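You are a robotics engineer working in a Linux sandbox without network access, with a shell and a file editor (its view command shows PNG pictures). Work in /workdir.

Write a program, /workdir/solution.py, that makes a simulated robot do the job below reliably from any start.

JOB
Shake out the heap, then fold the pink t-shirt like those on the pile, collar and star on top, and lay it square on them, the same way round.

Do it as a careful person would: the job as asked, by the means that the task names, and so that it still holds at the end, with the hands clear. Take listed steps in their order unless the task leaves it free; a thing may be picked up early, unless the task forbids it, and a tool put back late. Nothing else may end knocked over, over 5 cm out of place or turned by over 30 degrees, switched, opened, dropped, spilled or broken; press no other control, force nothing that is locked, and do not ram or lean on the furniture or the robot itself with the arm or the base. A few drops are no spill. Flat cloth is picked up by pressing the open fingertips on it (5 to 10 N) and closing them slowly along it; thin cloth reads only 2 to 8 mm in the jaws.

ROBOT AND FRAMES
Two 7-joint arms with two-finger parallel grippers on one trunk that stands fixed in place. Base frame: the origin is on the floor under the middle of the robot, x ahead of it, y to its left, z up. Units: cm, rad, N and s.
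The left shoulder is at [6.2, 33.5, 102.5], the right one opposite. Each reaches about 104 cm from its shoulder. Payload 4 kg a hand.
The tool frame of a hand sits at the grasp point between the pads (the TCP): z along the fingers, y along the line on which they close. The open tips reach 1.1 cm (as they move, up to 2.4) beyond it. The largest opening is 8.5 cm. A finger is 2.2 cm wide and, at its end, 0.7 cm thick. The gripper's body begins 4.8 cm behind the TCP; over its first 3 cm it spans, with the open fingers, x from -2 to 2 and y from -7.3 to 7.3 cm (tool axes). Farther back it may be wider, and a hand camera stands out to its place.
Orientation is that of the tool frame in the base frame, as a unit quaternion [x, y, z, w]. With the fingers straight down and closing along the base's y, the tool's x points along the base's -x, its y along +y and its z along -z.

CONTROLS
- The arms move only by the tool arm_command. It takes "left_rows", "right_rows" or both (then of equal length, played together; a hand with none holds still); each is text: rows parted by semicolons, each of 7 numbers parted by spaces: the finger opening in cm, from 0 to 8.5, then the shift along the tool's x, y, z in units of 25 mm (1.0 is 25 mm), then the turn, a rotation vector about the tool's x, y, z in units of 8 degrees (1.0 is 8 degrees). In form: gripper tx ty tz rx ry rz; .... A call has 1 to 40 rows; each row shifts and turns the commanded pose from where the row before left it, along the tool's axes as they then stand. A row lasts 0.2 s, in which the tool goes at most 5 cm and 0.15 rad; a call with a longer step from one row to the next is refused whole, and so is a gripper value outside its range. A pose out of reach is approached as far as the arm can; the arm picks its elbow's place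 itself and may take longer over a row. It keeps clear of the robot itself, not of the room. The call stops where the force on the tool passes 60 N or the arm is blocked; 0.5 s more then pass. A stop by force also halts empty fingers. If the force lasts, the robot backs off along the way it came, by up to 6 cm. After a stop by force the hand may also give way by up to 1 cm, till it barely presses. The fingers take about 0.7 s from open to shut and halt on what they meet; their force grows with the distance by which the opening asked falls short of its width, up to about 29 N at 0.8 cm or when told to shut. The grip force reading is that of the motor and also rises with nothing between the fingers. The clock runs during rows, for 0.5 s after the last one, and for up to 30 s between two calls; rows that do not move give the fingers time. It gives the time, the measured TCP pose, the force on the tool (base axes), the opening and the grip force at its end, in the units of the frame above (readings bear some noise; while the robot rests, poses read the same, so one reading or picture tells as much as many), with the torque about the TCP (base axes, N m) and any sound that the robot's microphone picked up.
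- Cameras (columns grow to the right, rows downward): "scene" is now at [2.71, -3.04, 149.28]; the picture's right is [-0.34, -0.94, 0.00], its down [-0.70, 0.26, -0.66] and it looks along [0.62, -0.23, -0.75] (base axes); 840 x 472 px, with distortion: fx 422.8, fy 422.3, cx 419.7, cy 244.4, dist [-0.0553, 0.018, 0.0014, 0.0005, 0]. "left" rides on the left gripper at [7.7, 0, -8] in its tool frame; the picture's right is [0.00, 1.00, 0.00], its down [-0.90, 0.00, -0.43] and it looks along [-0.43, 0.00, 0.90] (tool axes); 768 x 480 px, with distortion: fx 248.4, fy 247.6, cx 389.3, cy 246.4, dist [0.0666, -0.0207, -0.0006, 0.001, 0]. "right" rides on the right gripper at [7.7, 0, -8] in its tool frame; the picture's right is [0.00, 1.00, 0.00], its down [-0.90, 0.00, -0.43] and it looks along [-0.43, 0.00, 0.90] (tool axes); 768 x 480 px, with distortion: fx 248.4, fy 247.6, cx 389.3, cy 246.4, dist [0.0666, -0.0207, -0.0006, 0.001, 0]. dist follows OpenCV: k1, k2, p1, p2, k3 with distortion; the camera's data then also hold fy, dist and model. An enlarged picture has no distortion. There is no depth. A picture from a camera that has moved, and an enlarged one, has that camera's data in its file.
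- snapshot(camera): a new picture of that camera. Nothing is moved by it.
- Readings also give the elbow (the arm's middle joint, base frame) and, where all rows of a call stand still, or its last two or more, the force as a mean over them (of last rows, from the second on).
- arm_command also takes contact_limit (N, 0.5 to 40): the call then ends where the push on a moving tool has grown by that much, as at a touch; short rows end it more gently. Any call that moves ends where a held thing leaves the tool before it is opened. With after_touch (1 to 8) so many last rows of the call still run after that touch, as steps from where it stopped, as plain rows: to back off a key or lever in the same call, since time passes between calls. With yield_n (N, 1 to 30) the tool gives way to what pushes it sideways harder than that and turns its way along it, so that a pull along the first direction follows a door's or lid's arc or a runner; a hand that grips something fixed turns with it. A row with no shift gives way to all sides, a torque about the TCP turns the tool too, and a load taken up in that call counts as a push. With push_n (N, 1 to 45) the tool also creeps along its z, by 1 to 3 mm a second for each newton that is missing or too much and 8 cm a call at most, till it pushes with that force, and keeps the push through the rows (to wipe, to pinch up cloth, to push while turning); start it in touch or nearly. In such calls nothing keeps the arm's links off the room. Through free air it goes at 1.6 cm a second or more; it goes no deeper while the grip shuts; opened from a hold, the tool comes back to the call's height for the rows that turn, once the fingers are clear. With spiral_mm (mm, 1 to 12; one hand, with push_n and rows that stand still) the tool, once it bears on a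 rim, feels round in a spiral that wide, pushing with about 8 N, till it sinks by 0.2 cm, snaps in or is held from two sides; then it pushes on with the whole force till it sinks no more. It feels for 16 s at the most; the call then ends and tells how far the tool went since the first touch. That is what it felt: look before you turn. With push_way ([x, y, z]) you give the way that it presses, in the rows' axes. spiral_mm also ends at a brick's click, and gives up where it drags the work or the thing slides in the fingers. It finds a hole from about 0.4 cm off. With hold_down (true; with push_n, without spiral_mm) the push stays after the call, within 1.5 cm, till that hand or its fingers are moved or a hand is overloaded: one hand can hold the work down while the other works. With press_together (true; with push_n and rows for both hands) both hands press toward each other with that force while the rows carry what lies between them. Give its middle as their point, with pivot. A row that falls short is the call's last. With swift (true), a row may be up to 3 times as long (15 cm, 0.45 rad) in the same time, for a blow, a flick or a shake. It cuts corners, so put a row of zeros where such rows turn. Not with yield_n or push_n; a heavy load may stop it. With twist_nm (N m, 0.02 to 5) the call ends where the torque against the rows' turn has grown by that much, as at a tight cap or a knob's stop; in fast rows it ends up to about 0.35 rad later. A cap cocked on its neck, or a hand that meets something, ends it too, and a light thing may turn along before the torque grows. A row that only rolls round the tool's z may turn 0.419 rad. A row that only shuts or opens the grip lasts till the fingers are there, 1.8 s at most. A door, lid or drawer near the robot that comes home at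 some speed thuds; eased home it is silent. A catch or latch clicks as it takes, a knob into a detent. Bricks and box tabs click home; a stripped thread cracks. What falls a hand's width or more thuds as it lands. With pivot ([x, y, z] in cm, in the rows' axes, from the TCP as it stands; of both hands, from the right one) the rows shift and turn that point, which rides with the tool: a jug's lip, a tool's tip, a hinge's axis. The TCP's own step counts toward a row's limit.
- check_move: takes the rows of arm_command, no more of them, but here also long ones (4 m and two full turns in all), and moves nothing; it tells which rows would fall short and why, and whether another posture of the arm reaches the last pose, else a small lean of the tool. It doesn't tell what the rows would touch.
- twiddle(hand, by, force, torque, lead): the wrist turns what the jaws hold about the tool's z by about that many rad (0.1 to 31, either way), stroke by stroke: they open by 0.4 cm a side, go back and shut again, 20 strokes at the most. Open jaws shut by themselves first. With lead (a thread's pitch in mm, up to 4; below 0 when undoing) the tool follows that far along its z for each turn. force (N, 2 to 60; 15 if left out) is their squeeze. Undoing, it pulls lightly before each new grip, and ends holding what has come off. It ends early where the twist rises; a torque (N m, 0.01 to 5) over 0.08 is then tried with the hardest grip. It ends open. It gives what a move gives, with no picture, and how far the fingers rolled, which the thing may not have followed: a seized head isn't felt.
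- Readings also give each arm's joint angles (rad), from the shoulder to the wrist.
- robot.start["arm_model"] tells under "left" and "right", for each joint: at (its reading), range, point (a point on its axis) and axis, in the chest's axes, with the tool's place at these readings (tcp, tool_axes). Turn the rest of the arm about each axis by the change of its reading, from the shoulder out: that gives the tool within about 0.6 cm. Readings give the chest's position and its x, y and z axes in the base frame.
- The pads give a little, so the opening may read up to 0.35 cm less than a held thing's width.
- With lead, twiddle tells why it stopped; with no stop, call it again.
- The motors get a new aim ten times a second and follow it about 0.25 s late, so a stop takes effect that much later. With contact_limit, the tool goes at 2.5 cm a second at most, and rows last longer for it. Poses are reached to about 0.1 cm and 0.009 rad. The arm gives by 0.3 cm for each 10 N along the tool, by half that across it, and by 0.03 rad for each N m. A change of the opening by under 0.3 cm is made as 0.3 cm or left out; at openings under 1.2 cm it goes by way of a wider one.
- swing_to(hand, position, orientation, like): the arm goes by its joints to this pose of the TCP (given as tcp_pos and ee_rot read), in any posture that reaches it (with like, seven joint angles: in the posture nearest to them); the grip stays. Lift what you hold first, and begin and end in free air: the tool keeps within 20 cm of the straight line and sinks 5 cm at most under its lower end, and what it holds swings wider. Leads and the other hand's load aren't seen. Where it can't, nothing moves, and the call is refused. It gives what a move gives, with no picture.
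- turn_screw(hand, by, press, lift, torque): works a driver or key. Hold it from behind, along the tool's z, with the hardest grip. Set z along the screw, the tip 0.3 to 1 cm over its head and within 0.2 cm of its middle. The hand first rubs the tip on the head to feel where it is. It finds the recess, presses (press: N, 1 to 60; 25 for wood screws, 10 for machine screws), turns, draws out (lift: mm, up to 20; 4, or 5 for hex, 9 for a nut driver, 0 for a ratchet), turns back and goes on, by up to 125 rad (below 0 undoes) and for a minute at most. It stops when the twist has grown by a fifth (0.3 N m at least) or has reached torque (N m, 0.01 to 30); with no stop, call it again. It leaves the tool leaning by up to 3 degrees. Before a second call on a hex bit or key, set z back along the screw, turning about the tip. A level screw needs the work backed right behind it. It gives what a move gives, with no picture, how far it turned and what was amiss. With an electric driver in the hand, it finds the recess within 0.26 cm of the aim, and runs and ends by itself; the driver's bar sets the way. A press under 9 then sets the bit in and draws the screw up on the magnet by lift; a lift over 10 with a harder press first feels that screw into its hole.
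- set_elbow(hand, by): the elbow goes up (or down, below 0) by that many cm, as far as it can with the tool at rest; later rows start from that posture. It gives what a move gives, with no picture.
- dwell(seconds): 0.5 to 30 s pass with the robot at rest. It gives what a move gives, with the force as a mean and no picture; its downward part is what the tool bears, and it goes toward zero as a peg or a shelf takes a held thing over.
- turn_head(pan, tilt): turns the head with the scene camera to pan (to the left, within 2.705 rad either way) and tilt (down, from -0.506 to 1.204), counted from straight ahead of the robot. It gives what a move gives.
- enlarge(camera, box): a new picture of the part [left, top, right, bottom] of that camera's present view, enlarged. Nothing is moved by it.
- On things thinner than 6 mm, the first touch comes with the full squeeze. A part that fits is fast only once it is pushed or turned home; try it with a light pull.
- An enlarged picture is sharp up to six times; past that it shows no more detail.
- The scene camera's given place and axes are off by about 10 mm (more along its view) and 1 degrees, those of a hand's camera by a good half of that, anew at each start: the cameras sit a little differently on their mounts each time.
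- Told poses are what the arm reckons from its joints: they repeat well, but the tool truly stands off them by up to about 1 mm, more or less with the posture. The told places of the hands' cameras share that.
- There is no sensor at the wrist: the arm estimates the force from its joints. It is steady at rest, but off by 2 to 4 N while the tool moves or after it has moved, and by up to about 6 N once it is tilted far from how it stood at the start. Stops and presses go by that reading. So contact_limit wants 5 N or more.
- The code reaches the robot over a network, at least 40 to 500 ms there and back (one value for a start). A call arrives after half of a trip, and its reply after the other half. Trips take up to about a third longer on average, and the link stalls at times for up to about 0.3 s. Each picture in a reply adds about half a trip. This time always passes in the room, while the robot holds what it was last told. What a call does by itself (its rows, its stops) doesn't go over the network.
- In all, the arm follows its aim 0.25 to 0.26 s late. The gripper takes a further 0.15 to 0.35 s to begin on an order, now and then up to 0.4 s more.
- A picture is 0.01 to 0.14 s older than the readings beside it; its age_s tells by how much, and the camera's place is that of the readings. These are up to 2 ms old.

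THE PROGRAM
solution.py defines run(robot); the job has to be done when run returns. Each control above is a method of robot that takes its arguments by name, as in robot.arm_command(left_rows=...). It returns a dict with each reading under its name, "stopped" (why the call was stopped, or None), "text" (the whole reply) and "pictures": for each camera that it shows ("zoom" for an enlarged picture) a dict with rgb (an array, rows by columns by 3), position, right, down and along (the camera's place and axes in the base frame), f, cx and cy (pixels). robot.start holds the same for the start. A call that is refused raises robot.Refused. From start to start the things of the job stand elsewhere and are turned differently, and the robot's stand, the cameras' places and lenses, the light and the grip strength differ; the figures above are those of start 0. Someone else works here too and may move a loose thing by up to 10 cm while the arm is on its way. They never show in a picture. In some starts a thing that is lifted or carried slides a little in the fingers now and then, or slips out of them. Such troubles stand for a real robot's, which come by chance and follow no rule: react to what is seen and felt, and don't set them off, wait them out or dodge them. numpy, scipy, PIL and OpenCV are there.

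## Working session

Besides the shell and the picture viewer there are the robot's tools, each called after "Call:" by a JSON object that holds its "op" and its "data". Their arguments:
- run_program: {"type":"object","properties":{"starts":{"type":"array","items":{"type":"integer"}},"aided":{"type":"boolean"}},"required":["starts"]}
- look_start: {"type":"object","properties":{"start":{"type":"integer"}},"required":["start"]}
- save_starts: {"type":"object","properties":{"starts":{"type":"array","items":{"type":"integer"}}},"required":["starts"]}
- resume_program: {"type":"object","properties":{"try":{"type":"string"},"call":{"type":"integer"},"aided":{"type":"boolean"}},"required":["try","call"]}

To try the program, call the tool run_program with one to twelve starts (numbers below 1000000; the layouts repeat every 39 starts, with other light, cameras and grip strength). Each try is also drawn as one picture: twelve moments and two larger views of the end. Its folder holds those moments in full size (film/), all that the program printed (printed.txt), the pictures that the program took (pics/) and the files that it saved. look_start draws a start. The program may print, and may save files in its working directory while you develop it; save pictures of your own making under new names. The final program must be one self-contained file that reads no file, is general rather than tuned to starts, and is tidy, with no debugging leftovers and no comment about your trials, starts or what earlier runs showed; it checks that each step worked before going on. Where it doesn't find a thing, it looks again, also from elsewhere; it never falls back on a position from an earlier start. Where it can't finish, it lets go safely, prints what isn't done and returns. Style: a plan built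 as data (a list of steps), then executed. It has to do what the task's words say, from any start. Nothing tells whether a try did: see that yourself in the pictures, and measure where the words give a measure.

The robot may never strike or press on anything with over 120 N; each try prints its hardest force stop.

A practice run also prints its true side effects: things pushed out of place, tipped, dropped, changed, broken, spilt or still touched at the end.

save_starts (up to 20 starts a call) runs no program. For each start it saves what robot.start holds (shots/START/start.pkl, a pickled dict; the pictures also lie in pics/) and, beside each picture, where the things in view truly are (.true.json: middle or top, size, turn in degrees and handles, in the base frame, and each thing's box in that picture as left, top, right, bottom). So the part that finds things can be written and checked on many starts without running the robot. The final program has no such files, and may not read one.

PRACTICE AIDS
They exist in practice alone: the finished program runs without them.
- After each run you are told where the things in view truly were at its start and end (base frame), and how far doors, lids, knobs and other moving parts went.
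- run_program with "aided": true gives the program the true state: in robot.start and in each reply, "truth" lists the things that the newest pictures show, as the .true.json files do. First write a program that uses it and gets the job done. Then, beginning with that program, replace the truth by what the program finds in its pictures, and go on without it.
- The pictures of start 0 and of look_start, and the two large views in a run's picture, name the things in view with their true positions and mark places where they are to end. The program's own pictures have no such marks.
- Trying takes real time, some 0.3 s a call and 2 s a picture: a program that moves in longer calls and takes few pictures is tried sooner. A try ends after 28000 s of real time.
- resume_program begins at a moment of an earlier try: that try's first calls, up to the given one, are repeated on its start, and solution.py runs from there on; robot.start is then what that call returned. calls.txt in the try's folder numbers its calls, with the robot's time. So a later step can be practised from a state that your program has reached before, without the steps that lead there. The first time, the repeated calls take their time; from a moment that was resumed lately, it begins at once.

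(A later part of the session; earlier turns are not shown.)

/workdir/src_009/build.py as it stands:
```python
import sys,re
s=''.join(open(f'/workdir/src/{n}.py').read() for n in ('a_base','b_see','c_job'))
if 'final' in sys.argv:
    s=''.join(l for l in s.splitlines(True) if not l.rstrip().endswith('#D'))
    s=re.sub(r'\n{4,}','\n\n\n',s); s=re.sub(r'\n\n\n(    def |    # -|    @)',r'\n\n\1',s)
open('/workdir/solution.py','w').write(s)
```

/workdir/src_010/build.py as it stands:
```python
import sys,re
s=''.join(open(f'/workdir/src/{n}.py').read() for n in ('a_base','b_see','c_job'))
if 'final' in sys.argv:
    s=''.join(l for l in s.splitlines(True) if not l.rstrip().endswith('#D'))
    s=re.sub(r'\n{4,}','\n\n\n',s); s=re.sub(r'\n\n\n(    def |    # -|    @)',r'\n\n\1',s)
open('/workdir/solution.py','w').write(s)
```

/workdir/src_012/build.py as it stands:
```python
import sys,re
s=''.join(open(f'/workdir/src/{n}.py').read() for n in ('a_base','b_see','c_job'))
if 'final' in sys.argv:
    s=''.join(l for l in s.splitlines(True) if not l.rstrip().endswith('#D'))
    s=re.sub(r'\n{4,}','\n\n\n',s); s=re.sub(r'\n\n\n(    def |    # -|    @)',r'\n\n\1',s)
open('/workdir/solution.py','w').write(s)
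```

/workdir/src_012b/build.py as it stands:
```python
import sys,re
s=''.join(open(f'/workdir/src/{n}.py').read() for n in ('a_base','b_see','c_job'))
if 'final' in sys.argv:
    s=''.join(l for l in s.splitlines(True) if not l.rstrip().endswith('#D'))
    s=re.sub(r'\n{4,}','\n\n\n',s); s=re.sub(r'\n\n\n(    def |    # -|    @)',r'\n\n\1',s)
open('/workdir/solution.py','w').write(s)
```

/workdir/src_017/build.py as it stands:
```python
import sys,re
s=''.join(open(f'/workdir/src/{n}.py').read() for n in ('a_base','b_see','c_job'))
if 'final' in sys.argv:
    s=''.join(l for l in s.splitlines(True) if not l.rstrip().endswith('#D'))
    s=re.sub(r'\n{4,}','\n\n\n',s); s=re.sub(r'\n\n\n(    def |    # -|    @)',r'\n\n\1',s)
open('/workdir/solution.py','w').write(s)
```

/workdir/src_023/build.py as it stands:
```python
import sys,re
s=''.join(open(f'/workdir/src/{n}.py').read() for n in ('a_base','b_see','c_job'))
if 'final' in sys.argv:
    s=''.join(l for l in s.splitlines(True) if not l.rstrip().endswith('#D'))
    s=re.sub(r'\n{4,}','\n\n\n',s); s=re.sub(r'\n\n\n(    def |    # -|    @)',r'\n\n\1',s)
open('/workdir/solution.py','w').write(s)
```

```bash
cd /workdir; sed -n 371,730p src/c_job.py
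```

```text
        def at(y, height, turned=1.0):
            line = way(90 + 90 * turned) * span / 2
            centre = np.array([HANG_X + turned * (FRONT + 5 + span / 2 - HANG_X), y])
            lean = np.interp(height, (10, 40), (0, 25))
            return Leg({"left": carrying("left", centre + line, TABLE + height, -15 + 45 * turned, lean, np.interp(y, (-26, 8), (-35, -15)) * turned),
                        "right": carrying("right", centre - line, TABLE + height, 15 + 25 * turned, 25)}, 8.0)

        way_on = np.sign(end - start)
        legs = [at((self.middle + start) / 2, length + 4, 0.5), at(start, length + 2)]
        if by_hem:
            legs += [at(start - 6, length - 6), at(start - 6, 22), at((start + end) / 2, 9)]
        else:
            legs += [at(start, length), at(start + 3 * way_on, length - 3.5), at(end, length - abs(end - start) - 2)]
        self.lay(legs + [at(end, 2.5), at(end, 0.5)])

    def shows(self, patterns):
        """The frames in which the outline shows one of the patterns, the likeliest first; mostly it lies the way it was laid."""
        weights = {None: 1.0} if self.laid is None else {None: 1.3, self.laid: 0.62}
        matches = sorted(((weights[about] * misfit, frame) for about in weights for pattern in patterns
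                          for misfit, frame in self.shirt.matches(pattern, about)), key=lambda match: match[0])
        log("SHOWS", len(patterns), [(round(float(m), 2), round(f.angle)) for m, f in matches[:3]])  #D
        return [frame for misfit, frame in matches[:3] if misfit < 1.1]

    def hem_pinches(self):
        """Pinches of the hem's corners, if the hem shows; one that is hard to get at is taken farther along the hem."""
        for frame in self.shows([HEM]):
            corners = [self.shirt.corner(frame.place((LENGTH, side * HALF_WIDTH)), unit(-1.2 * frame.along - side * frame.across)) for side in (1, -1)]
            corners.sort(key=lambda corner: corner[1])
            for inset in (0, 2.5, 5):
                cost, pinches = self.pair_pinches([corners[0] + inset * unit(corners[1] - corners[0]), corners[1]])
                log("hem", inset, cost)  #D
                if cost < HIGHEST_COST:
                    return pinches

    def shoulder_pinches(self):
        """Pinches of the shoulders, if the top edge shows."""
        for frame in self.shows(TOPS):
            for down, across in ((6.9, 15.0), (6.2, 12.5)):
                cost, pinches = self.pair_pinches([self.shirt.near(frame.place((down, side * across))) for side in (1, -1)])
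                log("top", across, cost)  #D
                if cost < HIGHEST_COST:
                    return pinches

    def corner_pinches(self):
        """Pinches of the two ends of a trailed shirt, or of two neighbouring corners of a half open one."""
        wanted = 60 if self.holds[-1] == "one hand" else 2 * HALF_WIDTH
        choices = []
        for points in itertools.combinations([xy for xy, _ in self.shirt.tips()], 2):
            apart = distance(*points)
            repeated = len(self.let_go_at) == 2 and all(distance(self.let_go_at, point).min() < 6 for point in points)
            if apart > 24 and not repeated:
                like_hem = wanted < 60 and apart < 31 and self.shirt.straight(*points)
                choices.append((abs(apart - wanted) - 4 * like_hem + self.chance.uniform(0, 2 + len(self.holds) / 2), points))
        best = (np.inf, None)
        for misfit, points in sorted(choices, key=lambda choice: choice[0]):
            if misfit < best[0]:
                cost, pinches = self.pair_pinches(points)
                if cost < HIGHEST_COST and misfit + cost / 2 < best[0]:
                    best = (misfit + cost / 2, pinches)
        return best[1]

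    def repeats(self, hold):
        return len(list(itertools.takewhile(hold.__eq__, reversed(self.holds))))

    def face_down(self):
        return not self.shirt.star and (self.laid == 0 or area(self.shirt.mask) > 1000)

    def star_ahead(self, pinches):
        """Whether the star is to be expected on the robot's side when the shirt is lifted by these pinches."""
        left, right = (pinches[hand].xy for hand in HANDS)
        body_beyond = (self.shirt.points.mean(0) - left) @ way(bearing(left - right) - 90) > 0
        return body_beyond == self.face_down()

    def spread_by_hem(self, pinches):
        self.holds.append("hem")
        span, _, star = self.hold_up(pinches, 21, 30, 46)
        if star:
            self.lay_sideways(span, LENGTH - 2, True)
        else:
            self.lay_forwards(span)
        self.laid = 90 if star else 0

    def spread_by_shoulders(self, pinches):
        self.holds.append("shoulders")
        under_collar = self.face_down() and self.star_ahead(pinches)
        span, _, star = self.hold_up(pinches, 23, 34, 43)
        if star or under_collar:
            self.lay_backwards(span, LENGTH - 6.5, self.lane)
        else:
            self.lay_sideways(span, LENGTH - 6.5, False)
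        self.laid = 0 if star or under_collar else 90

    def spread_by_corners(self, pinches):
        self.holds.append("corners")
        apart = distance(pinches["left"].xy, pinches["right"].xy)
        span, length, _ = self.hold_up(pinches, apart - 4, min(apart + 12, 54), 38 if apart > 33 else 46)
        self.lay_backwards(min(span, self.pile_edge + 31), np.clip(length, 18, 38))

    def spread(self):
        """Takes the shirt by the best two places that show, and lays it down more open than it was.

        Hem and shoulders take turns, as each hold smooths the other end. The shirt comes to lie face down
        with the hem at the back if it hangs by the hem with the star away, or by the shoulders with the star ahead.
        """
        if not self.on_table():
            return self.fetch()
        choices = [(-2.9, self.shake_by_corner, ())]
        if "one hand" in self.holds[-10:]:
            if pinches := self.hem_pinches():
                choices.append((2 * (not self.star_ahead(pinches)) - 1.5 * self.repeats("hem"), self.spread_by_hem, [pinches]))
            if pinches := self.shoulder_pinches():
                choices.append((2 * self.star_ahead(pinches) - 1.5 * self.repeats("shoulders") - 0.1, self.spread_by_shoulders, [pinches]))
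            if max(choice[0] for choice in choices) < -1.2 and self.repeats("corners") < 4 and (pinches := self.corner_pinches()):
                choices.append((-1.2, self.spread_by_corners, [pinches]))
        _, action, arguments = max(choices, key=lambda choice: choice[0])
        log({"spread_by_hem": "HEM", "spread_by_shoulders": "TOP", "spread_by_corners": "PAIR"}.get(action.__name__, "SINGLE"), self.face_down(), [(c[0], c[1].__name__[10:]) for c in choices[1:]])  #D
        action(*arguments)

    def lies_flat(self):
        """Whether the shirt lies open, smooth and face down, with the hem at the back; notes its frame."""
        if not self.outline(0.5) or self.shirt.star or area(self.shirt.mask) < 900:
            return False
        misfit, frame = self.shirt.matches(HEM)[0]
        neck_misfit, neck = self.shirt.fit(NECK, frame)
        hem = frame.place((LENGTH, 0))
        self.frame = Frame(neck.origin, bearing(hem - neck.origin))
        off = self.lane.measure(hem) - (HEM_X, 0)
        downs, acrosses = self.frame.measure(self.shirt.points).T
        narrowest = min(sum(self.half_widths((22, 30, 37, 41), side) for side in (1, -1)))
        log("FLAT?", misfit, "neck", neck_misfit, "off", off, self.frame.angle - self.lane.angle, "long", distance(hem, neck.origin), "top", downs.min(), "sleeves", acrosses.min(), acrosses.max(), "narrowest", narrowest)  #D
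        return (misfit < 1.1 and neck_misfit < 1.2 and distance(hem, neck.origin) > LENGTH - 2.6 and downs.min() > -2
                and narrowest > 2 * HALF_WIDTH - 1.8 and min(acrosses.max(), -acrosses.min()) > HALF_WIDTH + 2.2
                and abs(off[0]) < 3 and -1.8 < off[1] < 3.5 and abs(self.frame.angle - self.lane.angle) < 8)

    # ------------------------------------------------------------ folding

    def side_edge(self, down, side):
        """The place on the shirt's left (1) or right (-1) edge at that distance from the collar."""
        inner, outward = self.frame.place((down, 0)), side * self.frame.across
        return inner + self.shirt.edge(inner, outward) * outward

    def half_widths(self, downs, side):
        return np.array([side * self.frame.measure(self.side_edge(down, side))[1] for down in downs])

    def far_end(self, across=0.0):
        """How far from the collar the cloth ends."""
        return np.median([15 + self.shirt.edge(self.frame.place((15, across + step)), self.frame.along) for step in (-2, 0, 2)])

    def turned_in(self, corners, sides):
        """Whether the shirt is in its place, with the hem's corners and the sides of just these hands turned in."""
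        if not self.outline(1.0) or self.shirt.star:
            return False
        end = self.far_end()
        collar = [10 - self.shirt.edge(self.frame.place((10, across)), -self.frame.along) for across in (-4, 4)]
        right = end > LENGTH - 4 and max(np.abs(collar)) < 3.2
        for hand in HANDS:
            downs = np.linspace(6, end - 3, 12)
            excess = self.half_widths(downs, SIDE[hand]) - self.fold
            log("EDGES", hand, np.round(excess, 1), end, np.round(collar, 1))  #D
            right &= -5 < excess[-1] < 1.0 if hand in corners else excess[-1] > 3.5
            if hand in sides:
                right &= excess.max() < 2.0 and excess[downs < 23].min() > -2.2
            else:
                right &= excess[downs < 20].max() > 6
        return right

    def side_pinch(self, hand, edge, heading, bites):
        """A pinch of the edge on the hand's own side, leaning no more than reach demands; after a miss, with the second bite."""
        bite = bites[self.misses > 0]
        for lean in range(0, 65, 2):
            pinch = edge_pinch(edge, SIDE[hand] * way(heading + 90), facing(heading, lean, -SIDE[hand] * bite.tilt), bite, TABLE - 0.15)
            if in_reach(hand, opened(pinch)):
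                break
        return pinch

    def held_at(self, hand, pinch, across, height, tilt, short):
        """The pose that holds the pinched cloth at that distance from the middle line and so much nearer to the collar."""
        place = self.frame.place((self.frame.measure(pinch.xy)[0] - short, SIDE[hand] * across))
        fingers = pinch.rot.apply([0, 0, 1]) - SIDE[hand] * np.tan(np.radians(tilt)) * np.r_[self.frame.across, 0]
        return reaching(hand, place, TABLE + height, fingers, pinch.rot.apply([1, 0, 0]))

    def turning_in(self, hand, pinch, fold, height, tilt, short):
        """Legs that carry a pinched edge over the fold line, and how far from the middle line they end."""
        radius = SIDE[hand] * self.frame.measure(pinch.xy)[1] - fold
        return [Leg({hand: self.held_at(hand, pinch, fold + radius * (1 - 2 * share), height * share + (0.55 * radius + 0.5) * rise,
                                        tilt * share, short * share)}, 4.5) for share, rise, _ in arc(6)], fold - radius

    def fold_corner(self, hand, heading, height):
        """Turns a corner of the hem in."""
        self.outline(0.5)
        self.laid = None
        pinch = self.side_pinch(hand, self.side_edge(self.far_end(12 * SIDE[hand]) - 2.0, SIDE[hand]), heading, SIDE_BITES)
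        self.pinch({hand: pinch})
        self.lay(self.turning_in(hand, pinch, CORNER_FOLD, height, 14, 1.5)[0], {hand: -1.5 * SIDE[hand] * self.frame.across})

    def flap_edge(self, hand):
        """How far from the middle line the side that the hand is turning in is folded."""
        pink, _ = colours(from_above(self.picture(hand), TABLE + 1.1))
        flaps = blobs(pink, 20)
        if not flaps:
            raise Trouble("the fold is not in view")
        flap, starts = Outline(flaps[0]), self.frame.place(patch((11, 13, 15, 17), (3 * SIDE[hand],)))
        log("EDGE", np.array([round(3 + flap.edge(self.frame.place((d, 3 * SIDE[hand])), SIDE[hand] * self.frame.across), 1) for d in range(7, 24, 2)]))  #D
        return 3 + np.median([flap.edge(start, SIDE[hand] * self.frame.across) for start in starts])

    def fold_side(self, hand, height):
        """Folds a side of the shirt over its back by the sleeve, till the fold is seen to lie right."""
        downs, acrosses = self.frame.measure(self.outline(0.5).points).T
        out = np.where(downs < 24, SIDE[hand] * acrosses, 0)
        edge = self.side_edge(downs[out > out.max() - 3].mean(), SIDE[hand])
        edge[1] = min(edge[1], self.pile_edge - 2)
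        pinch = self.side_pinch(hand, edge, self.frame.angle, SIDE_BITES)
        self.pinch({hand: pinch})
        legs, across = self.turning_in(hand, pinch, self.fold - 0.3, height + 1.8, 0, 1.0)
        self.arms.move(legs)
        for _ in range(3):
            self.check_hold([hand])
            excess = self.flap_edge(hand) - self.fold
            log("FLAP", hand, across, excess)  #D
            if excess < 0.4:
                break
            across -= 1.7 * min(excess, 2.5)
            self.arms.move([Leg({hand: self.held_at(hand, pinch, across, height + 1.8, 0, 1.0)}, GENTLE)])
        self.lay([Leg({hand: self.held_at(hand, pinch, across, height, 0, 1.0)}, GENTLE)])

    def fold_hem(self):
        """Lays the hem half of the strip on the collar half."""
        self.outline(1.0)
        frame, grip = self.frame, min(self.far_end(2 * side) for side in (1, -1)) - 2.9
        pinches = {hand: self.side_pinch(hand, self.side_edge(grip, SIDE[hand]), frame.angle - 20 * SIDE[hand], HEM_BITES[hand]) for hand in HANDS}
        short = np.clip(2 * self.pile.length + FOLD_ROUND - self.far_end(), 0.5, 5)
        run = grip - short - 2.9
        left, right = (frame.measure(pinches[hand].xy)[1] for hand in HANDS)

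        def at(share, height, pitch, tilt, spread):
            ahead = np.r_[np.cos(np.radians(pitch)) * frame.along, np.sin(np.radians(pitch))]
            middle, half = (left + right) / 2 * (1 - share), max((left - right) / 2 + spread, 1.3)
            fingers = {"left": slanted(frame.angle, 28 - 46 * share, -min(tilt, 25 + 120 * share)), "right": slanted(frame.angle, 28 - 28 * share, tilt)}
            return Leg({hand: reaching(hand, frame.place((grip - share * run, middle + SIDE[hand] * half)), TABLE + height,
                                       fingers[hand], ahead) for hand in HANDS}, 4.5)

        legs = [at(*stop) for stop in HEM_PATH]
        self.pinch({"right": pinches["right"]}, at(0.1, 12, 10, 15, 7).poses["left"]._replace(gap=4.0))
        self.arms.move([Leg({"right": raised(self.arms.told["right"], 0.8)}, FAST), Leg({"right": legs[0].poses["right"]}, BRISK)])
        self.pinch({"left": pinches["left"]}, legs[0].poses["right"])
        self.check_hold(HANDS)
        legs.insert(0, Leg({"left": raised(self.arms.told["left"], 0.8)}, FAST))
        self.lay(legs, {hand: 1.0 * SIDE[hand] * frame.across for hand in HANDS})

    def bundled(self):
        """Whether the shirt is folded to about the size of those on the pile."""
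        if not self.outline(2.5) or self.shirt.star:
            return False
        frame, length, width = self.shirt.box()
        log("BUNDLE", self.frame.measure(frame.origin), frame.angle - self.frame.angle, length - self.pile.length, width - self.pile.width, area(self.shirt.mask) / (length * width), self.far_end())  #D
        return (-3.6 < length - self.pile.length < 0.8 and abs(width - self.pile.width) < 2.2 and abs(frame.angle - self.frame.angle) < 8
                and 0.91 < area(self.shirt.mask) / (length * width) < 1.04)

    def stack(self):
        """Lifts the shirt by its fold and lays it on the pile collar first, which turns the star up."""
        self.outline(2.5)
        frame = self.frame
        middle = frame.measure(self.shirt.box()[0].origin)[1]
        ends = [self.far_end(middle + side * FOLD_GRIP) for side in (1, -1)]
        drop = np.mean(ends) - FOLD_BITE
        self.pile = pile = self.measure_pile() or self.pile
        by_extractor = frame.place((drop, middle))[1] < EXTRACTOR[1][1] + 21.5
        splay = dict(zip(HANDS, (32, 12) if by_extractor else (22, 33)))

        def grip(hand, axes, pitch):
            inward = np.r_[-SIDE[hand] * axes.across, 0]
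            down = np.r_[np.sin(np.radians(pitch)) * axes.along, -np.cos(np.radians(pitch))]
            return aimed(down + np.tan(np.radians(splay[hand])) * inward, -inward)

        def at(axes, along, across, height, pace=4.5, gap=0.0):
            """Fingers that pitch forward for reach throw the hanging cloth ahead, so they stay back by as much."""
            throw = np.interp(height - pile.top, (2, 10), (0, 2.5))
            for pitch in range(0, 86, 2):
                poses = {hand: tips_at(axes.place((along - throw * np.sin(np.radians(share * pitch)), across + SIDE[hand] * FOLD_GRIP)),
                                       height, grip(hand, axes, share * pitch), gap) for hand, share in zip(HANDS, (0.6, 1))}
                if all(in_reach(hand, pose) for hand, pose in poses.items()):
                    break
            return Leg(poses, pace)

        self.pinch({hand: edge_pinch(frame.place((end, middle + SIDE[hand] * FOLD_GRIP)), frame.along, grip(hand, frame, 0),
                                     Bite(-1.4, end - drop, end - drop, 0), TABLE + 0.2) for hand, end in zip(HANDS, ends)})
        last = (FOLD_BITE - drop) / 2 + 0.3
        first = min(last + drop - 0.1, MIRROR[0][0] - 5 - pile.frame.origin[0])
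        high = pile.top + drop + 3
        self.arms.move([at(frame, drop, middle, TABLE + 3), at(frame, drop - 3, middle, TABLE + 12), at(frame, drop - 7, middle, high),
                        at(pile.frame, first - 3, 0, high, BRISK), at(pile.frame, first + 0.5, 0, high - 1)] + [Leg({}, FAST)] * 7)
        self.check_hold(HANDS)
        legs = [at(pile.frame, first + (last - first) * share, 0, pile.top + 2.4 + (drop - 2.9) * height, GENTLE)
                for share, height in ((0, 1), (0.2, 0.82), (0.4, 0.63), (0.6, 0.45), (0.8, 0.27), (0.94, 0.12), (1, 0))]
        # The hands draw back as they open, so that the far fingers don't push a pleat into the top layer.
        legs += [at(pile.frame, last - (gap - 0.7) / 2, 0, pile.top + 2.4 - 0.15 * gap, gap=gap) for gap in (1.6, 2.4, 3.2, 4.0)]
        after = self.measure_pile(legs + self.releasing(legs[-1].poses, {hand: -2.0 * pile.frame.along for hand in HANDS}, 4.0))
        self.peek()  #D
        self.stacked = after is not None and stacked_neatly(pile, after, self.margin)
        self.margin = 0.0
        log("STACKED", self.stacked)  #D
        if not self.stacked:
            raise Trouble("the shirt does not lie neatly on the pile")

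    def clear_hands(self):
        self.arms.move(self.going({hand: self.parked(hand) for hand in HANDS}, self.rising()))

    def hands_clear(self):
        return all(distance(self.arms.measured(hand, 0).pos, self.parked(hand).pos) < 3 for hand in HANDS)


# What a step is called, what it does, and the test that shows it done. A step is repeated till its test is passed.
Step = namedtuple("Step", "name action done")
SPREADING = Step("spread it face down", Job.spread, Job.lies_flat)
FOLDING = [
    Step("turn the right corner in", lambda job: job.fold_corner("right", 1, 0.9), lambda job: job.turned_in(["right"], [])),
    Step("turn the left corner in", lambda job: job.fold_corner("left", -9, 1.5), lambda job: job.turned_in(HANDS, [])),
    Step("fold the right side in", lambda job: job.fold_side("right", 1.4), lambda job: job.turned_in(HANDS, ["right"])),
    Step("fold the left side in", lambda job: job.fold_side("left", 2.2), lambda job: job.turned_in(HANDS, HANDS)),
    Step("fold the hem to the collar", Job.fold_hem, Job.bundled),
    Step("lay it on the pile", Job.stack, lambda job: job.stacked),
]
PLAN = [
    Step("find the pile and the heap", Job.look_round, lambda job: job.seen is not None),
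    Step("shake out the heap", Job.shake_out, Job.shaken_out),
    SPREADING,
    *FOLDING,
    Step("take the hands away", Job.clear_hands, Job.hands_clear),
]


def run(robot):
    job = Job(robot)
    index, tries = 0, 0
    if robot.start["time_s"] > 1: scope = dict(globals(), job=job, G=globals()); exec(open("/workdir/dev/resume.py").read(), scope); index = scope["index"]  #D
    while index < len(PLAN):
        step = PLAN[index]
        if step.done(job):
            index, tries = index + 1, 0
        elif step in FOLDING and tries and (tries >= 3 or not PLAN[index - 1].done(job)):
            log("TROUBLE back to spreading from", step.name); job.peek()  #D
            index, tries = PLAN.index(SPREADING), 0
        elif tries >= (25 if step is SPREADING else 6) or step is SPREADING and job.arms.reading["time_s"] > TIME_ALLOWED:
            job.attempt(Job.clear_hands)
            print("Not done:", "; ".join(step.name for step in PLAN[index:]))
            return
        else:
            log("STEP", step.name, job.arms.reading["time_s"])  #D
            job.attempt(step.action)
            tries += 1
```

```bash
cd /workdir; python src/build.py && timeout 500 python dev/t7.py 0 3 2>&1 | tail -20; cp -r src src_024
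```

```text
TROUBLE back to spreading from turn the right corner in
STEP spread it face down 389.2
STEP spread it face down 405.7
Setback: an arm stopped on its way, or the cloth slipped
TROUBLE an arm stopped on its way, or the cloth slipped
Setback: an arm stopped on its way, or the cloth slipped
TROUBLE an arm stopped on its way, or the cloth slipped
STEP spread it face down 425.0
STEP spread it face down 441.3
Setback: an arm stopped on its way, or the cloth slipped
TROUBLE an arm stopped on its way, or the cloth slipped
STEP spread it face down 456.7
Setback: an arm stopped on its way, or the cloth slipped
TROUBLE an arm stopped on its way, or the cloth slipped
STEP spread it face down 470.5
STEP turn the right corner in 486.8
TROUBLE back to spreading from turn the right corner in
STEP spread it face down 495.4
Not done: spread it face down; turn the right corner in; turn the left corner in; fold the right side in; fold the left side in; fold the hem to the collar; lay it on the pile; take the hands away
end 509.3999999999998
```

Call:
{"op": "run_program", "data": {"starts": [83,84,85,86,87,88,89,90,91,92,93,94]}}

```text
start 83: the program ran to its end; ended at 290 s after 108 calls; force stops 0; side effects: none; picture: runs/024_start83/film.png
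truly, at the start (base frame, cm): pink t-shirt middle [61.9, -27.2, 79.8], its own corners (two of the hem, then the upper outer ends) [[57.8, -32.3, 77.2], [66.9, -33.1, 77.2], [70.6, -31.5, 77.1], [52.6, -28.0, 77.1]], the middle of its top edge [67.9, -19.0, 77.2], 21% lying open; green towel middle [66.1, -65.9, 79.7], its own corners [[68.4, -59.2, 77.3], [55.0, -66.3, 77.3], [56.1, -64.7, 81.3], [81.4, -66.7, 80.4]], 23% lying open; dust extractor switch middle [73.1, -54.0, 79.9], turned to -18.0 degrees (shut -18.0, open 18.0)
truly, at the end (base frame, cm): pink t-shirt middle [66.6, 39.2, 82.7], its own corners (two of the hem, then the upper outer ends) [[73.3, 41.7, 81.9], [73.1, 33.7, 82.7], [67.9, 41.8, 83.5], [73.6, 40.8, 82.8]], the middle of its top edge [78.6, 38.2, 81.3], 30% lying open; folded pink t-shirt middle [67.6, 38.8, 80.1], turned -89.0 degrees; folded pink t-shirt middle [67.4, 39.1, 78.0], turned -92.0 degrees; dust extractor switch middle [73.1, -54.0, 79.9], turned to -18.0 degrees (shut -18.0, open 18.0); make-up mirror middle [88.2, 40.5, 99.5], turned -90.0 degrees; green towel middle [66.1, -65.9, 79.7], its own corners [[68.4, -59.2, 77.3], [55.0, -66.3, 77.3], [56.1, -64.7, 81.3], [81.4, -66.7, 80.4]], 23% lying open; worn gel swatch middle [84.2, -40.5, 84.7], turned -90.0 degrees
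truly, parts that move: dust extractor switch turns from -18 (shut) to 18 (open) degrees: -18 at the start, -18 to -18 on the way, -18 at the end; dust extractor drawer slides from 0 (shut) to 160 (open) mm: -0 at the start, -0 to -0 on the way, -0 at the end; make-up mirror switch turns from -18 (shut) to 18 (open) degrees: -18 at the start, -18 to -18 on the way, -18 at the end; nail cupboard right door turns from 0 (shut) to 100 (open) degrees: 0 at the start, 0 to 0 on the way, 0 at the end; wax heater dial turns from 0 (shut) to 180 (open) degrees: 0 at the start, 0 to 0 on the way, 0 at the end

start 84: the program ran to its end; ended at 292 s after 104 calls; force stops 0; side effects: none; picture: runs/024_start84/film.png
truly, at the start (base frame, cm): pink t-shirt middle [61.6, -26.2, 79.8], its own corners (two of the hem, then the upper outer ends) [[55.1, -25.4, 77.2], [59.3, -33.6, 77.2], [62.7, -35.8, 77.1], [56.0, -18.8, 77.1]], the middle of its top edge [71.8, -26.8, 77.2], 20% lying open; folded pink t-shirt middle [66.4, 24.9, 80.1], turned -89.0 degrees; folded pink t-shirt middle [66.2, 25.2, 78.0], turned -92.0 degrees
truly, at the end (base frame, cm): pink t-shirt middle [64.8, 24.9, 82.6], its own corners (two of the hem, then the upper outer ends) [[74.8, 26.5, 82.4], [72.5, 20.6, 83.3], [69.4, 21.1, 83.5], [66.0, 24.6, 82.0]], the middle of its top edge [76.2, 24.6, 81.4], 27% lying open; folded pink t-shirt middle [66.7, 25.2, 80.1], turned -92.0 degrees; folded pink t-shirt middle [66.2, 25.2, 78.0], turned -92.0 degrees; dust extractor switch middle [73.1, -54.0, 79.9], turned to -18.0 degrees (shut -18.0, open 18.0); make-up mirror middle [88.2, 40.5, 99.5], turned -90.0 degrees; green towel middle [66.1, -65.9, 79.7], its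 own corners [[68.4, -59.2, 77.3], [55.0, -66.3, 77.3], [56.1, -64.7, 81.3], [81.4, -66.7, 80.4]], 23% lying open; worn gel swatch middle [84.2, -40.5, 84.7], turned -90.0 degrees
truly, parts that move: dust extractor switch turns from -18 (shut) to 18 (open) degrees: -18 at the start, -18 to -18 on the way, -18 at the end; dust extractor drawer slides from 0 (shut) to 160 (open) mm: -0 at the start, -0 to -0 on the way, -0 at the end; make-up mirror switch turns from -18 (shut) to 18 (open) degrees: -18 at the start, -18 to -18 on the way, -18 at the end; nail cupboard right door turns from 0 (shut) to 100 (open) degrees: 0 at the start, 0 to 0 on the way, 0 at the end; nail drill switch slides from 0 (shut) to 12 (open) mm: -0 at the start, -0 to -0 on the way, -0 at the end

start 85: the program ran to its end; ended at 398 s after 132 calls; force stops 0; side effects: none; picture: runs/024_start85/film.png
truly, at the start (base frame, cm): pink t-shirt middle [62.4, -25.5, 79.8], its own corners (two of the hem, then the upper outer ends) [[60.1, -19.3, 77.2], [54.9, -26.8, 77.2], [54.5, -30.9, 77.1], [66.4, -17.0, 77.1]], the middle of its top edge [66.7, -34.7, 77.2], 20% lying open; dust extractor switch middle [73.1, -54.0, 79.9], turned to -18.0 degrees (shut -18.0, open 18.0); green towel middle [66.1, -65.9, 79.7], its own corners [[68.4, -59.2, 77.3], [55.0, -66.3, 77.3], [56.1, -64.7, 81.3], [81.4, -66.7, 80.4]], 23% lying open
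truly, at the end (base frame, cm): pink t-shirt middle [64.3, 29.7, 82.6], its own corners (two of the hem, then the upper outer ends) [[73.3, 31.4, 82.2], [71.2, 25.9, 83.0], [69.3, 29.1, 82.1], [68.1, 30.9, 83.0]], the middle of its top edge [76.1, 30.2, 81.3], 27% lying open; folded pink t-shirt middle [66.5, 29.8, 80.1], turned -89.0 degrees; folded pink t-shirt middle [66.3, 30.1, 78.0], turned -91.0 degrees; dust extractor switch middle [73.1, -54.0, 79.9], turned to -18.0 degrees (shut -18.0, open 18.0); green towel middle [66.1, -65.9, 79.7], its own corners [[68.4, -59.2, 77.3], [55.0, -66.3, 77.3], [56.1, -64.7, 81.3], [81.4, -66.7, 80.4]], 23% lying open; make-up mirror middle [88.2, 40.5, 99.5], turned -90.0 degrees; worn gel swatch middle [84.2, -40.5, 84.7], turned -90.0 degrees
truly, parts that move: dust extractor switch turns from -18 (shut) to 18 (open) degrees: -18 at the start, -18 to -18 on the way, -18 at the end; dust extractor drawer slides from 0 (shut) to 160 (open) mm: -0 at the start, -0 to -0 on the way, -0 at the end; make-up mirror switch turns from -18 (shut) to 18 (open) degrees: -18 at the start, -18 to -18 on the way, -18 at the end; nail cupboard right door turns from 0 (shut) to 100 (open) degrees: 0 at the start, 0 to 0 on the way, 0 at the end; nail drill switch slides from 0 (shut) to 12 (open) mm: -0 at the start, -0 to -0 on the way, -0 at the end

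start 86: the program ran to its end; ended at 233 s after 89 calls; force stops 0; side effects: none; picture: runs/024_start86/film.png
truly, at the start (base frame, cm): pink t-shirt middle [62.9, -28.2, 79.7], its own corners (two of the hem, then the upper outer ends) [[63.5, -29.1, 77.1], [63.0, -23.3, 77.1], [62.8, -19.3, 77.2], [63.5, -37.4, 77.1]], the middle of its top edge [68.5, -19.1, 77.3], 24% lying open; dust extractor switch middle [73.1, -54.0, 79.9], turned to -18.0 degrees (shut -18.0, open 18.0); green towel middle [66.1, -66.0, 79.7], its own corners [[68.4, -59.3, 77.3], [55.0, -66.3, 77.3], [56.0, -64.8, 81.3], [81.4, -66.7, 80.5]], 23% lying open
truly, at the end (base frame, cm): pink t-shirt middle [65.0, 35.9, 82.6], its own corners (two of the hem, then the upper outer ends) [[73.5, 39.1, 82.7], [72.5, 30.4, 82.0], [68.7, 34.8, 81.6], [70.9, 41.1, 82.6]], the middle of its top edge [76.1, 35.7, 81.3], 27% lying open; folded pink t-shirt middle [66.7, 35.5, 80.1], turned -91.0 degrees; folded pink t-shirt middle [66.5, 35.7, 78.0], turned -94.0 degrees; dust extractor switch middle [73.1, -54.0, 79.9], turned to -18.0 degrees (shut -18.0, open 18.0); make-up mirror middle [88.2, 40.5, 99.5], turned -90.0 degrees; green towel middle [66.1, -66.0, 79.7], its own corners [[68.4, -59.3, 77.3], [55.0, -66.3, 77.3], [56.0, -64.8, 81.3], [81.4, -66.7, 80.5]], 23% lying open; worn gel swatch middle [84.2, -40.5, 84.7], turned -90.0 degrees
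truly, parts that move: dust extractor switch turns from -18 (shut) to 18 (open) degrees: -18 at the start, -18 to -18 on the way, -18 at the end; dust extractor drawer slides from 0 (shut) to 160 (open) mm: -0 at the start, -0 to -0 on the way, -0 at the end; make-up mirror switch turns from -18 (shut) to 18 (open) degrees: -18 at the start, -18 to -18 on the way, -18 at the end; nail cupboard right door turns from 0 (shut) to 100 (open) degrees: 0 at the start, 0 to 0 on the way, 0 at the end; wax heater dial turns from 0 (shut) to 180 (open) degrees: 0 at the start, 0 to 0 on the way, 0 at the end
Setback: a hand has no cloth in it

start 87: the program ran to its end; ended at 352 s after 131 calls; force stops 0; side effects: none; picture: runs/024_start87/film.png
truly, at the start (base frame, cm): pink t-shirt middle [62.0, -25.7, 79.8], its own corners (two of the hem, then the upper outer ends) [[57.3, -21.1, 77.2], [55.7, -30.1, 77.2], [57.1, -34.0, 77.1], [62.0, -16.3, 77.1]], the middle of its top edge [69.8, -32.2, 77.2], 20% lying open; dust extractor switch middle [73.1, -54.0, 79.9], turned to -18.0 degrees (shut -18.0, open 18.0); green towel middle [66.1, -65.9, 79.7], its own corners [[68.4, -59.2, 77.3], [55.0, -66.3, 77.3], [56.1, -64.7, 81.3], [81.4, -66.7, 80.4]], 23% lying open; worn gel swatch middle [84.2, -40.5, 84.7], turned -90.0 degrees; dust extractor drawer middle [81.1, -40.5, 78.9], slid to -0.0 (shut 0.0, open 16.0); dust filter middle [82.2, -40.5, 79.8], turned -90.0 degrees
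truly, at the end (base frame, cm): pink t-shirt middle [66.0, 35.7, 82.6], its own corners (two of the hem, then the upper outer ends) [[73.6, 38.4, 82.0], [73.8, 32.7, 81.7], [72.7, 35.4, 83.8], [68.7, 36.8, 81.6]], the middle of its top edge [78.2, 35.5, 81.3], 29% lying open; folded pink t-shirt middle [67.7, 35.7, 80.1], turned -90.0 degrees; folded pink t-shirt middle [67.5, 35.9, 78.0], turned -93.0 degrees; dust extractor switch middle [73.1, -54.0, 79.9], turned to -18.0 degrees (shut -18.0, open 18.0); make-up mirror middle [88.2, 40.5, 99.5], turned -90.0 degrees; green towel middle [66.1, -65.9, 79.7], its own corners [[68.4, -59.2, 77.3], [55.0, -66.3, 77.3], [56.1, -64.7, 81.3], [81.4, -66.7, 80.4]], 23% lying open; worn gel swatch middle [84.2, -40.5, 84.7], turned -90.0 degrees
truly, parts that move: dust extractor switch turns from -18 (shut) to 18 (open) degrees: -18 at the start, -18 to -18 on the way, -18 at the end; dust extractor drawer slides from 0 (shut) to 160 (open) mm: -0 at the start, -0 to -0 on the way, -0 at the end; make-up mirror switch turns from -18 (shut) to 18 (open) degrees: -18 at the start, -18 to -18 on the way, -18 at the end; nail cupboard right door turns from 0 (shut) to 100 (open) degrees: 0 at the start, 0 to 0 on the way, 0 at the end; wax heater dial turns from 0 (shut) to 180 (open) degrees: 0 at the start, 0 to 0 on the way, 0 at the end

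start 88: the program ran to its end; ended at 320 s after 117 calls; force stops 0; side effects: none; picture: runs/024_start88/film.png
truly, at the start (base frame, cm): pink t-shirt middle [63.0, -24.9, 79.7], its own corners (two of the hem, then the upper outer ends) [[62.7, -23.8, 77.1], [61.4, -29.5, 77.1], [60.4, -33.4, 77.2], [65.2, -16.0, 77.1]], the middle of its top edge [54.9, -31.9, 77.3], 24% lying open; green towel middle [66.1, -66.0, 79.7], its own corners [[68.4, -59.3, 77.3], [55.0, -66.3, 77.3], [56.0, -64.8, 81.3], [81.4, -66.7, 80.5]], 23% lying open; dust extractor switch middle [73.1, -54.0, 79.9], turned to -18.0 degrees (shut -18.0, open 18.0); worn gel swatch middle [84.2, -40.5, 84.7], turned -90.0 degrees; nail drill switch middle [85.4, -71.5, 87.0], slid to -0.0 (shut 0.0, open 1.2); dust extractor drawer middle [81.1, -40.5, 78.9], slid to -0.0 (shut 0.0, open 16.0); dust filter middle [82.2, -40.5, 79.8], turned -90.0 degrees; dust extractor middle [84.2, -43.5, 80.7], turned -90.0 degrees; nail drill middle [87.0, -71.5, 87.8], turned -90.0 degrees; blank swatch middle [60.2, -88.5, 77.7], turned -90.0 degrees; gel pot middle [71.2, -87.5, 78.4], turned -90.0 degrees; nail drill dock middle [86.2, -71.5, 80.2], turned -90.0 degrees
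truly, at the end (base frame, cm): pink t-shirt middle [65.9, 37.2, 82.6], its own corners (two of the hem, then the upper outer ends) [[72.7, 42.8, 81.9], [73.7, 31.3, 81.7], [74.5, 30.2, 82.0], [70.6, 37.5, 83.2]], the middle of its top edge [77.9, 39.6, 81.3], 32% lying open; folded pink t-shirt middle [66.9, 37.8, 80.1], turned -87.0 degrees; folded pink t-shirt middle [66.8, 38.3, 78.0], turned -90.0 degrees; dust extractor switch middle [73.1, -54.0, 79.9], turned to -18.0 degrees (shut -18.0, open 18.0); make-up mirror middle [88.2, 40.5, 99.5], turned -90.0 degrees; green towel middle [66.1, -66.0, 79.7], its own corners [[68.4, -59.3, 77.3], [55.0, -66.3, 77.3], [56.0, -64.8, 81.3], [81.4, -66.7, 80.5]], 23% lying open; worn gel swatch middle [84.2, -40.5, 84.7], turned -90.0 degrees
truly, parts that move: dust extractor switch turns from -18 (shut) to 18 (open) degrees: -18 at the start, -18 to -18 on the way, -18 at the end; nail drill switch slides from 0 (shut) to 12 (open) mm: -0 at the start, -0 to -0 on the way, -0 at the end; dust extractor drawer slides from 0 (shut) to 160 (open) mm: -0 at the start, -0 to -0 on the way, -0 at the end; make-up mirror switch turns from -18 (shut) to 18 (open) degrees: -18 at the start, -18 to -18 on the way, -18 at the end; nail cupboard right door turns from 0 (shut) to 100 (open) degrees: 0 at the start, 0 to 0 on the way, 0 at the end; wax heater dial turns from 0 (shut) to 180 (open) degrees: 0 at the start, 0 to 0 on the way, 0 at the end
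Setback: a hand has no cloth in it
Setback: a hand has no cloth in it

start 89: the program ran to its end; ended at 310 s after 105 calls; force stops 0; side effects: none; picture: runs/024_start89/film.png
truly, at the start (base frame, cm): pink t-shirt middle [62.9, -24.8, 79.7], its own corners (two of the hem, then the upper outer ends) [[62.6, -23.8, 77.1], [61.5, -29.6, 77.1], [60.7, -33.5, 77.2], [64.7, -15.9, 77.1]], the middle of its top edge [55.2, -32.2, 77.3], 24% lying open; green towel middle [66.1, -66.0, 79.7], its own corners [[68.4, -59.3, 77.3], [55.0, -66.3, 77.3], [56.0, -64.8, 81.3], [81.4, -66.7, 80.5]], 23% lying open; dust extractor switch middle [73.1, -54.0, 79.9], turned to -18.0 degrees (shut -18.0, open 18.0); worn gel swatch middle [84.2, -40.5, 84.7], turned -90.0 degrees; dust extractor drawer middle [81.1, -40.5, 78.9], slid to -0.0 (shut 0.0, open 16.0); dust filter middle [82.2, -40.5, 79.8], turned -90.0 degrees
truly, at the end (base frame, cm): pink t-shirt middle [64.7, 27.1, 82.7], its own corners (two of the hem, then the upper outer ends) [[72.7, 25.8, 82.2], [70.5, 23.2, 82.5], [67.1, 31.2, 83.7], [66.6, 23.2, 82.7]], the middle of its top edge [76.7, 29.0, 81.3], 27% lying open; folded pink t-shirt middle [66.9, 27.2, 80.1], turned -92.0 degrees; folded pink t-shirt middle [66.7, 27.3, 78.0], turned -95.0 degrees; dust extractor switch middle [73.1, -54.0, 79.9], turned to -18.0 degrees (shut -18.0, open 18.0); make-up mirror middle [88.2, 40.5, 99.5], turned -90.0 degrees; green towel middle [66.1, -66.0, 79.7], its own corners [[68.4, -59.3, 77.3], [55.0, -66.3, 77.3], [56.0, -64.8, 81.3], [81.4, -66.7, 80.5]], 23% lying open; worn gel swatch middle [84.2, -40.5, 84.7], turned -90.0 degrees
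truly, parts that move: dust extractor switch turns from -18 (shut) to 18 (open) degrees: -18 at the start, -18 to -18 on the way, -18 at the end; dust extractor drawer slides from 0 (shut) to 160 (open) mm: -0 at the start, -0 to -0 on the way, -0 at the end; make-up mirror switch turns from -18 (shut) to 18 (open) degrees: -18 at the start, -18 to -18 on the way, -18 at the end; nail cupboard right door turns from 0 (shut) to 100 (open) degrees: 0 at the start, 0 to 0 on the way, 0 at the end; nail drill switch slides from 0 (shut) to 12 (open) mm: -0 at the start, -0 to -0 on the way, -0 at the end

start 90: the program ran to its end; ended at 242 s after 100 calls; force stops 0; side effects: none; picture: runs/024_start90/film.png
truly, at the start (base frame, cm): pink t-shirt middle [64.0, -25.5, 79.7], its own corners (two of the hem, then the upper outer ends) [[64.5, -24.5, 77.1], [59.7, -27.9, 77.1], [56.4, -30.1, 77.2], [71.6, -20.3, 77.1]], the middle of its top edge [53.3, -25.3, 77.3], 24% lying open; dust extractor switch middle [73.1, -54.0, 79.9], turned to -18.0 degrees (shut -18.0, open 18.0); green towel middle [66.1, -66.0, 79.7], its own corners [[68.4, -59.3, 77.3], [55.0, -66.3, 77.3], [56.0, -64.8, 81.3], [81.4, -66.7, 80.5]], 23% lying open; worn gel swatch middle [84.2, -40.5, 84.7], turned -90.0 degrees; folded pink t-shirt middle [67.1, 28.6, 80.1], turned -82.0 degrees; dust extractor drawer middle [81.1, -40.5, 78.9], slid to -0.0 (shut 0.0, open 16.0); dust filter middle [82.2, -40.5, 79.8], turned -90.0 degrees; folded pink t-shirt middle [67.1, 29.4, 78.0], turned -85.0 degrees; dust extractor middle [84.2, -43.5, 80.7], turned -90.0 degrees
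truly, at the end (base frame, cm): pink t-shirt middle [64.9, 28.3, 82.6], its own corners (two of the hem, then the upper outer ends) [[75.0, 33.0, 81.7], [75.3, 25.9, 82.2], [65.8, 31.1, 82.7], [68.6, 29.4, 81.9]], the middle of its top edge [75.8, 29.1, 81.4], 26% lying open; folded pink t-shirt middle [67.1, 28.6, 80.1], turned -82.0 degrees; folded pink t-shirt middle [67.1, 29.4, 78.0], turned -85.0 degrees; dust extractor switch middle [73.1, -54.0, 79.9], turned to -18.0 degrees (shut -18.0, open 18.0); make-up mirror middle [88.2, 40.5, 99.5], turned -90.0 degrees; green towel middle [66.1, -66.0, 79.7], its own corners [[68.4, -59.3, 77.3], [55.0, -66.3, 77.3], [56.0, -64.8, 81.3], [81.4, -66.7, 80.5]], 23% lying open; worn gel swatch middle [84.2, -40.5, 84.7], turned -90.0 degrees
truly, parts that move: dust extractor switch turns from -18 (shut) to 18 (open) degrees: -18 at the start, -18 to -18 on the way, -18 at the end; dust extractor drawer slides from 0 (shut) to 160 (open) mm: -0 at the start, -0 to -0 on the way, -0 at the end; make-up mirror switch turns from -18 (shut) to 18 (open) degrees: -18 at the start, -18 to -18 on the way, -18 at the end; nail cupboard right door turns from 0 (shut) to 100 (open) degrees: 0 at the start, 0 to 0 on the way, 0 at the end; nail drill switch slides from 0 (shut) to 12 (open) mm: -0 at the start, -0 to -0 on the way, -0 at the end

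start 91: the program ran to its end; ended at 250 s after 99 calls; force stops 0; side effects: none; picture: runs/024_start91/film.png
truly, at the start (base frame, cm): pink t-shirt middle [61.8, -26.0, 79.8], its own corners (two of the hem, then the upper outer ends) [[55.8, -23.2, 77.2], [57.3, -32.2, 77.2], [59.8, -35.4, 77.1], [58.7, -17.2, 77.1]], the middle of its top edge [71.3, -29.7, 77.2], 20% lying open
truly, at the end (base frame, cm): pink t-shirt middle [65.5, 23.6, 82.5], its own corners (two of the hem, then the upper outer ends) [[72.8, 32.0, 81.7], [72.1, 18.7, 81.7], [73.3, 16.4, 81.5], [70.3, 25.1, 81.4]], the middle of its top edge [77.1, 26.6, 81.3], 29% lying open; folded pink t-shirt middle [66.7, 23.5, 80.1], turned -84.0 degrees; folded pink t-shirt middle [66.7, 24.1, 78.0], turned -87.0 degrees; dust extractor switch middle [73.1, -54.0, 79.9], turned to -18.0 degrees (shut -18.0, open 18.0); green towel middle [66.1, -66.0, 79.7], its own corners [[68.4, -59.3, 77.3], [55.0, -66.3, 77.3], [56.0, -64.8, 81.3], [81.4, -66.7, 80.4]], 23% lying open; make-up mirror middle [88.2, 40.5, 99.5], turned -90.0 degrees; worn gel swatch middle [84.2, -40.5, 84.7], turned -90.0 degrees
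truly, parts that move: dust extractor switch turns from -18 (shut) to 18 (open) degrees: -18 at the start, -18 to -18 on the way, -18 at the end; dust extractor drawer slides from 0 (shut) to 160 (open) mm: -0 at the start, -0 to -0 on the way, -0 at the end; make-up mirror switch turns from -18 (shut) to 18 (open) degrees: -18 at the start, -18 to -18 on the way, -18 at the end; nail drill switch slides from 0 (shut) to 12 (open) mm: -0 at the start, -0 to -0 on the way, -0 at the end; nail cupboard right door turns from 0 (shut) to 100 (open) degrees: 0 at the start, 0 to 0 on the way, 0 at the end

start 92: the program ran to its end; ended at 256 s after 97 calls; force stops 0; side effects: none; picture: runs/024_start92/film.png
truly, at the start (base frame, cm): pink t-shirt middle [62.1, -25.6, 79.8], its own corners (two of the hem, then the upper outer ends) [[57.7, -20.7, 77.2], [55.5, -29.7, 77.2], [56.6, -33.6, 77.1], [62.7, -16.3, 77.1]], the middle of its top edge [69.3, -32.8, 77.2], 20% lying open; green towel middle [66.1, -66.0, 79.7], its own corners [[68.4, -59.3, 77.3], [55.0, -66.3, 77.3], [56.0, -64.8, 81.3], [81.4, -66.7, 80.4]], 23% lying open; dust extractor switch middle [73.1, -54.0, 79.9], turned to -18.0 degrees (shut -18.0, open 18.0)
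truly, at the end (base frame, cm): pink t-shirt middle [65.4, 32.3, 82.6], its own corners (two of the hem, then the upper outer ends) [[72.7, 35.5, 82.1], [73.3, 28.7, 81.7], [68.5, 37.0, 83.4], [71.3, 33.1, 83.0]], the middle of its top edge [77.7, 33.2, 81.3], 29% lying open; folded pink t-shirt middle [67.3, 32.0, 80.1], turned -86.0 degrees; folded pink t-shirt middle [67.3, 32.6, 78.0], turned -89.0 degrees; dust extractor switch middle [73.1, -54.1, 79.9], turned to -18.0 degrees (shut -18.0, open 18.0); green towel middle [66.1, -66.0, 79.7], its own corners [[68.4, -59.3, 77.3], [55.0, -66.3, 77.3], [56.0, -64.8, 81.3], [81.4, -66.7, 80.4]], 23% lying open; make-up mirror middle [88.2, 40.5, 99.5], turned -90.0 degrees; worn gel swatch middle [84.2, -40.6, 84.7], turned -90.0 degrees
truly, parts that move: dust extractor switch turns from -18 (shut) to 18 (open) degrees: -18 at the start, -18 to -18 on the way, -18 at the end; dust extractor drawer slides from 0 (shut) to 160 (open) mm: -0 at the start, -0 to -0 on the way, 0 at the end; make-up mirror switch turns from -18 (shut) to 18 (open) degrees: -18 at the start, -18 to -18 on the way, -18 at the end; nail cupboard right door turns from 0 (shut) to 100 (open) degrees: 0 at the start, 0 to 0 on the way, 0 at the end

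start 93: the program ran to its end; ended at 276 s after 101 calls; force stops 0; side effects: none; picture: runs/024_start93/film.png
truly, at the start (base frame, cm): pink t-shirt middle [64.3, -26.0, 79.7], its own corners (two of the hem, then the upper outer ends) [[65.0, -25.2, 77.1], [59.4, -26.9, 77.1], [55.5, -27.9, 77.2], [73.1, -23.5, 77.1]], the middle of its top edge [54.2, -22.4, 77.3], 24% lying open; folded pink t-shirt middle [67.5, 24.7, 80.1], turned -83.0 degrees; folded pink t-shirt middle [67.5, 25.5, 78.0], turned -86.0 degrees
truly, at the end (base frame, cm): pink t-shirt middle [65.9, 24.3, 82.8], its own corners (two of the hem, then the upper outer ends) [[74.8, 30.5, 82.0], [73.2, 21.9, 82.7], [70.6, 23.3, 83.8], [70.1, 25.6, 82.5]], the middle of its top edge [76.6, 26.2, 81.3], 26% lying open; folded pink t-shirt middle [67.5, 24.7, 80.1], turned -83.0 degrees; folded pink t-shirt middle [67.5, 25.5, 78.0], turned -86.0 degrees; dust extractor switch middle [73.1, -54.0, 79.9], turned to -18.0 degrees (shut -18.0, open 18.0); make-up mirror middle [88.2, 40.5, 99.5], turned -90.0 degrees; green towel middle [66.1, -66.0, 79.7], its own corners [[68.4, -59.3, 77.3], [55.0, -66.3, 77.3], [56.0, -64.8, 81.3], [81.4, -66.7, 80.5]], 23% lying open; worn gel swatch middle [84.2, -40.5, 84.7], turned -90.0 degrees
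truly, parts that move: dust extractor switch turns from -18 (shut) to 18 (open) degrees: -18 at the start, -18 to -18 on the way, -18 at the end; dust extractor drawer slides from 0 (shut) to 160 (open) mm: -0 at the start, -0 to -0 on the way, -0 at the end; make-up mirror switch turns from -18 (shut) to 18 (open) degrees: -18 at the start, -18 to -18 on the way, -18 at the end; nail cupboard right door turns from 0 (shut) to 100 (open) degrees: 0 at the start, 0 to 0 on the way, 0 at the end; nail drill switch slides from 0 (shut) to 12 (open) mm: -0 at the start, -0 to -0 on the way, -0 at the end

start 94: the program ran to its end; ended at 692 s after 240 calls; force stops 0; side effects: none; picture: runs/024_start94/film.png
truly, at the start (base frame, cm): pink t-shirt middle [62.1, -27.5, 79.8], its own corners (two of the hem, then the upper outer ends) [[59.4, -33.4, 77.2], [68.5, -31.9, 77.2], [71.6, -29.3, 77.1], [53.4, -30.6, 77.1]], the middle of its top edge [65.7, -17.9, 77.2], 20% lying open; folded pink t-shirt middle [65.9, 22.6, 80.1], turned -90.0 degrees; folded pink t-shirt middle [65.8, 22.9, 78.0], turned -92.0 degrees; green towel middle [66.1, -66.0, 79.7], its own corners [[68.4, -59.3, 77.3], [55.0, -66.3, 77.3], [56.0, -64.8, 81.3], [81.4, -66.7, 80.4]], 23% lying open
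truly, at the end (base frame, cm): pink t-shirt middle [65.8, 23.6, 82.6], its own corners (two of the hem, then the upper outer ends) [[72.5, 26.4, 82.0], [70.0, 15.9, 82.0], [71.7, 22.0, 81.5], [70.5, 30.7, 83.0]], the middle of its top edge [78.6, 21.3, 81.3], 32% lying open; folded pink t-shirt middle [66.6, 24.5, 78.0], turned -102.0 degrees; folded pink t-shirt middle [67.8, 21.7, 80.1], turned -104.0 degrees; dust extractor switch middle [73.1, -54.0, 79.9], turned to -18.0 degrees (shut -18.0, open 18.0); green towel middle [66.1, -66.0, 79.7], its own corners [[68.4, -59.3, 77.3], [55.0, -66.3, 77.3], [56.0, -64.8, 81.3], [81.4, -66.7, 80.4]], 23% lying open; make-up mirror middle [88.2, 40.5, 99.5], turned -90.0 degrees; worn gel swatch middle [84.2, -40.5, 84.7], turned -90.0 degrees
truly, parts that move: dust extractor switch turns from -18 (shut) to 18 (open) degrees: -18 at the start, -18 to -18 on the way, -18 at the end; dust extractor drawer slides from 0 (shut) to 160 (open) mm: -0 at the start, -0 to -0 on the way, -0 at the end; make-up mirror switch turns from -18 (shut) to 18 (open) degrees: -18 at the start, -18 to -18 on the way, -18 at the end; nail cupboard right door turns from 0 (shut) to 100 (open) degrees: 0 at the start, 0 to 0 on the way, 0 at the end; nail drill switch slides from 0 (shut) to 12 (open) mm: -0 at the start, -0 to -0 on the way, -0 at the end
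Setback: a hand has no cloth in it
```

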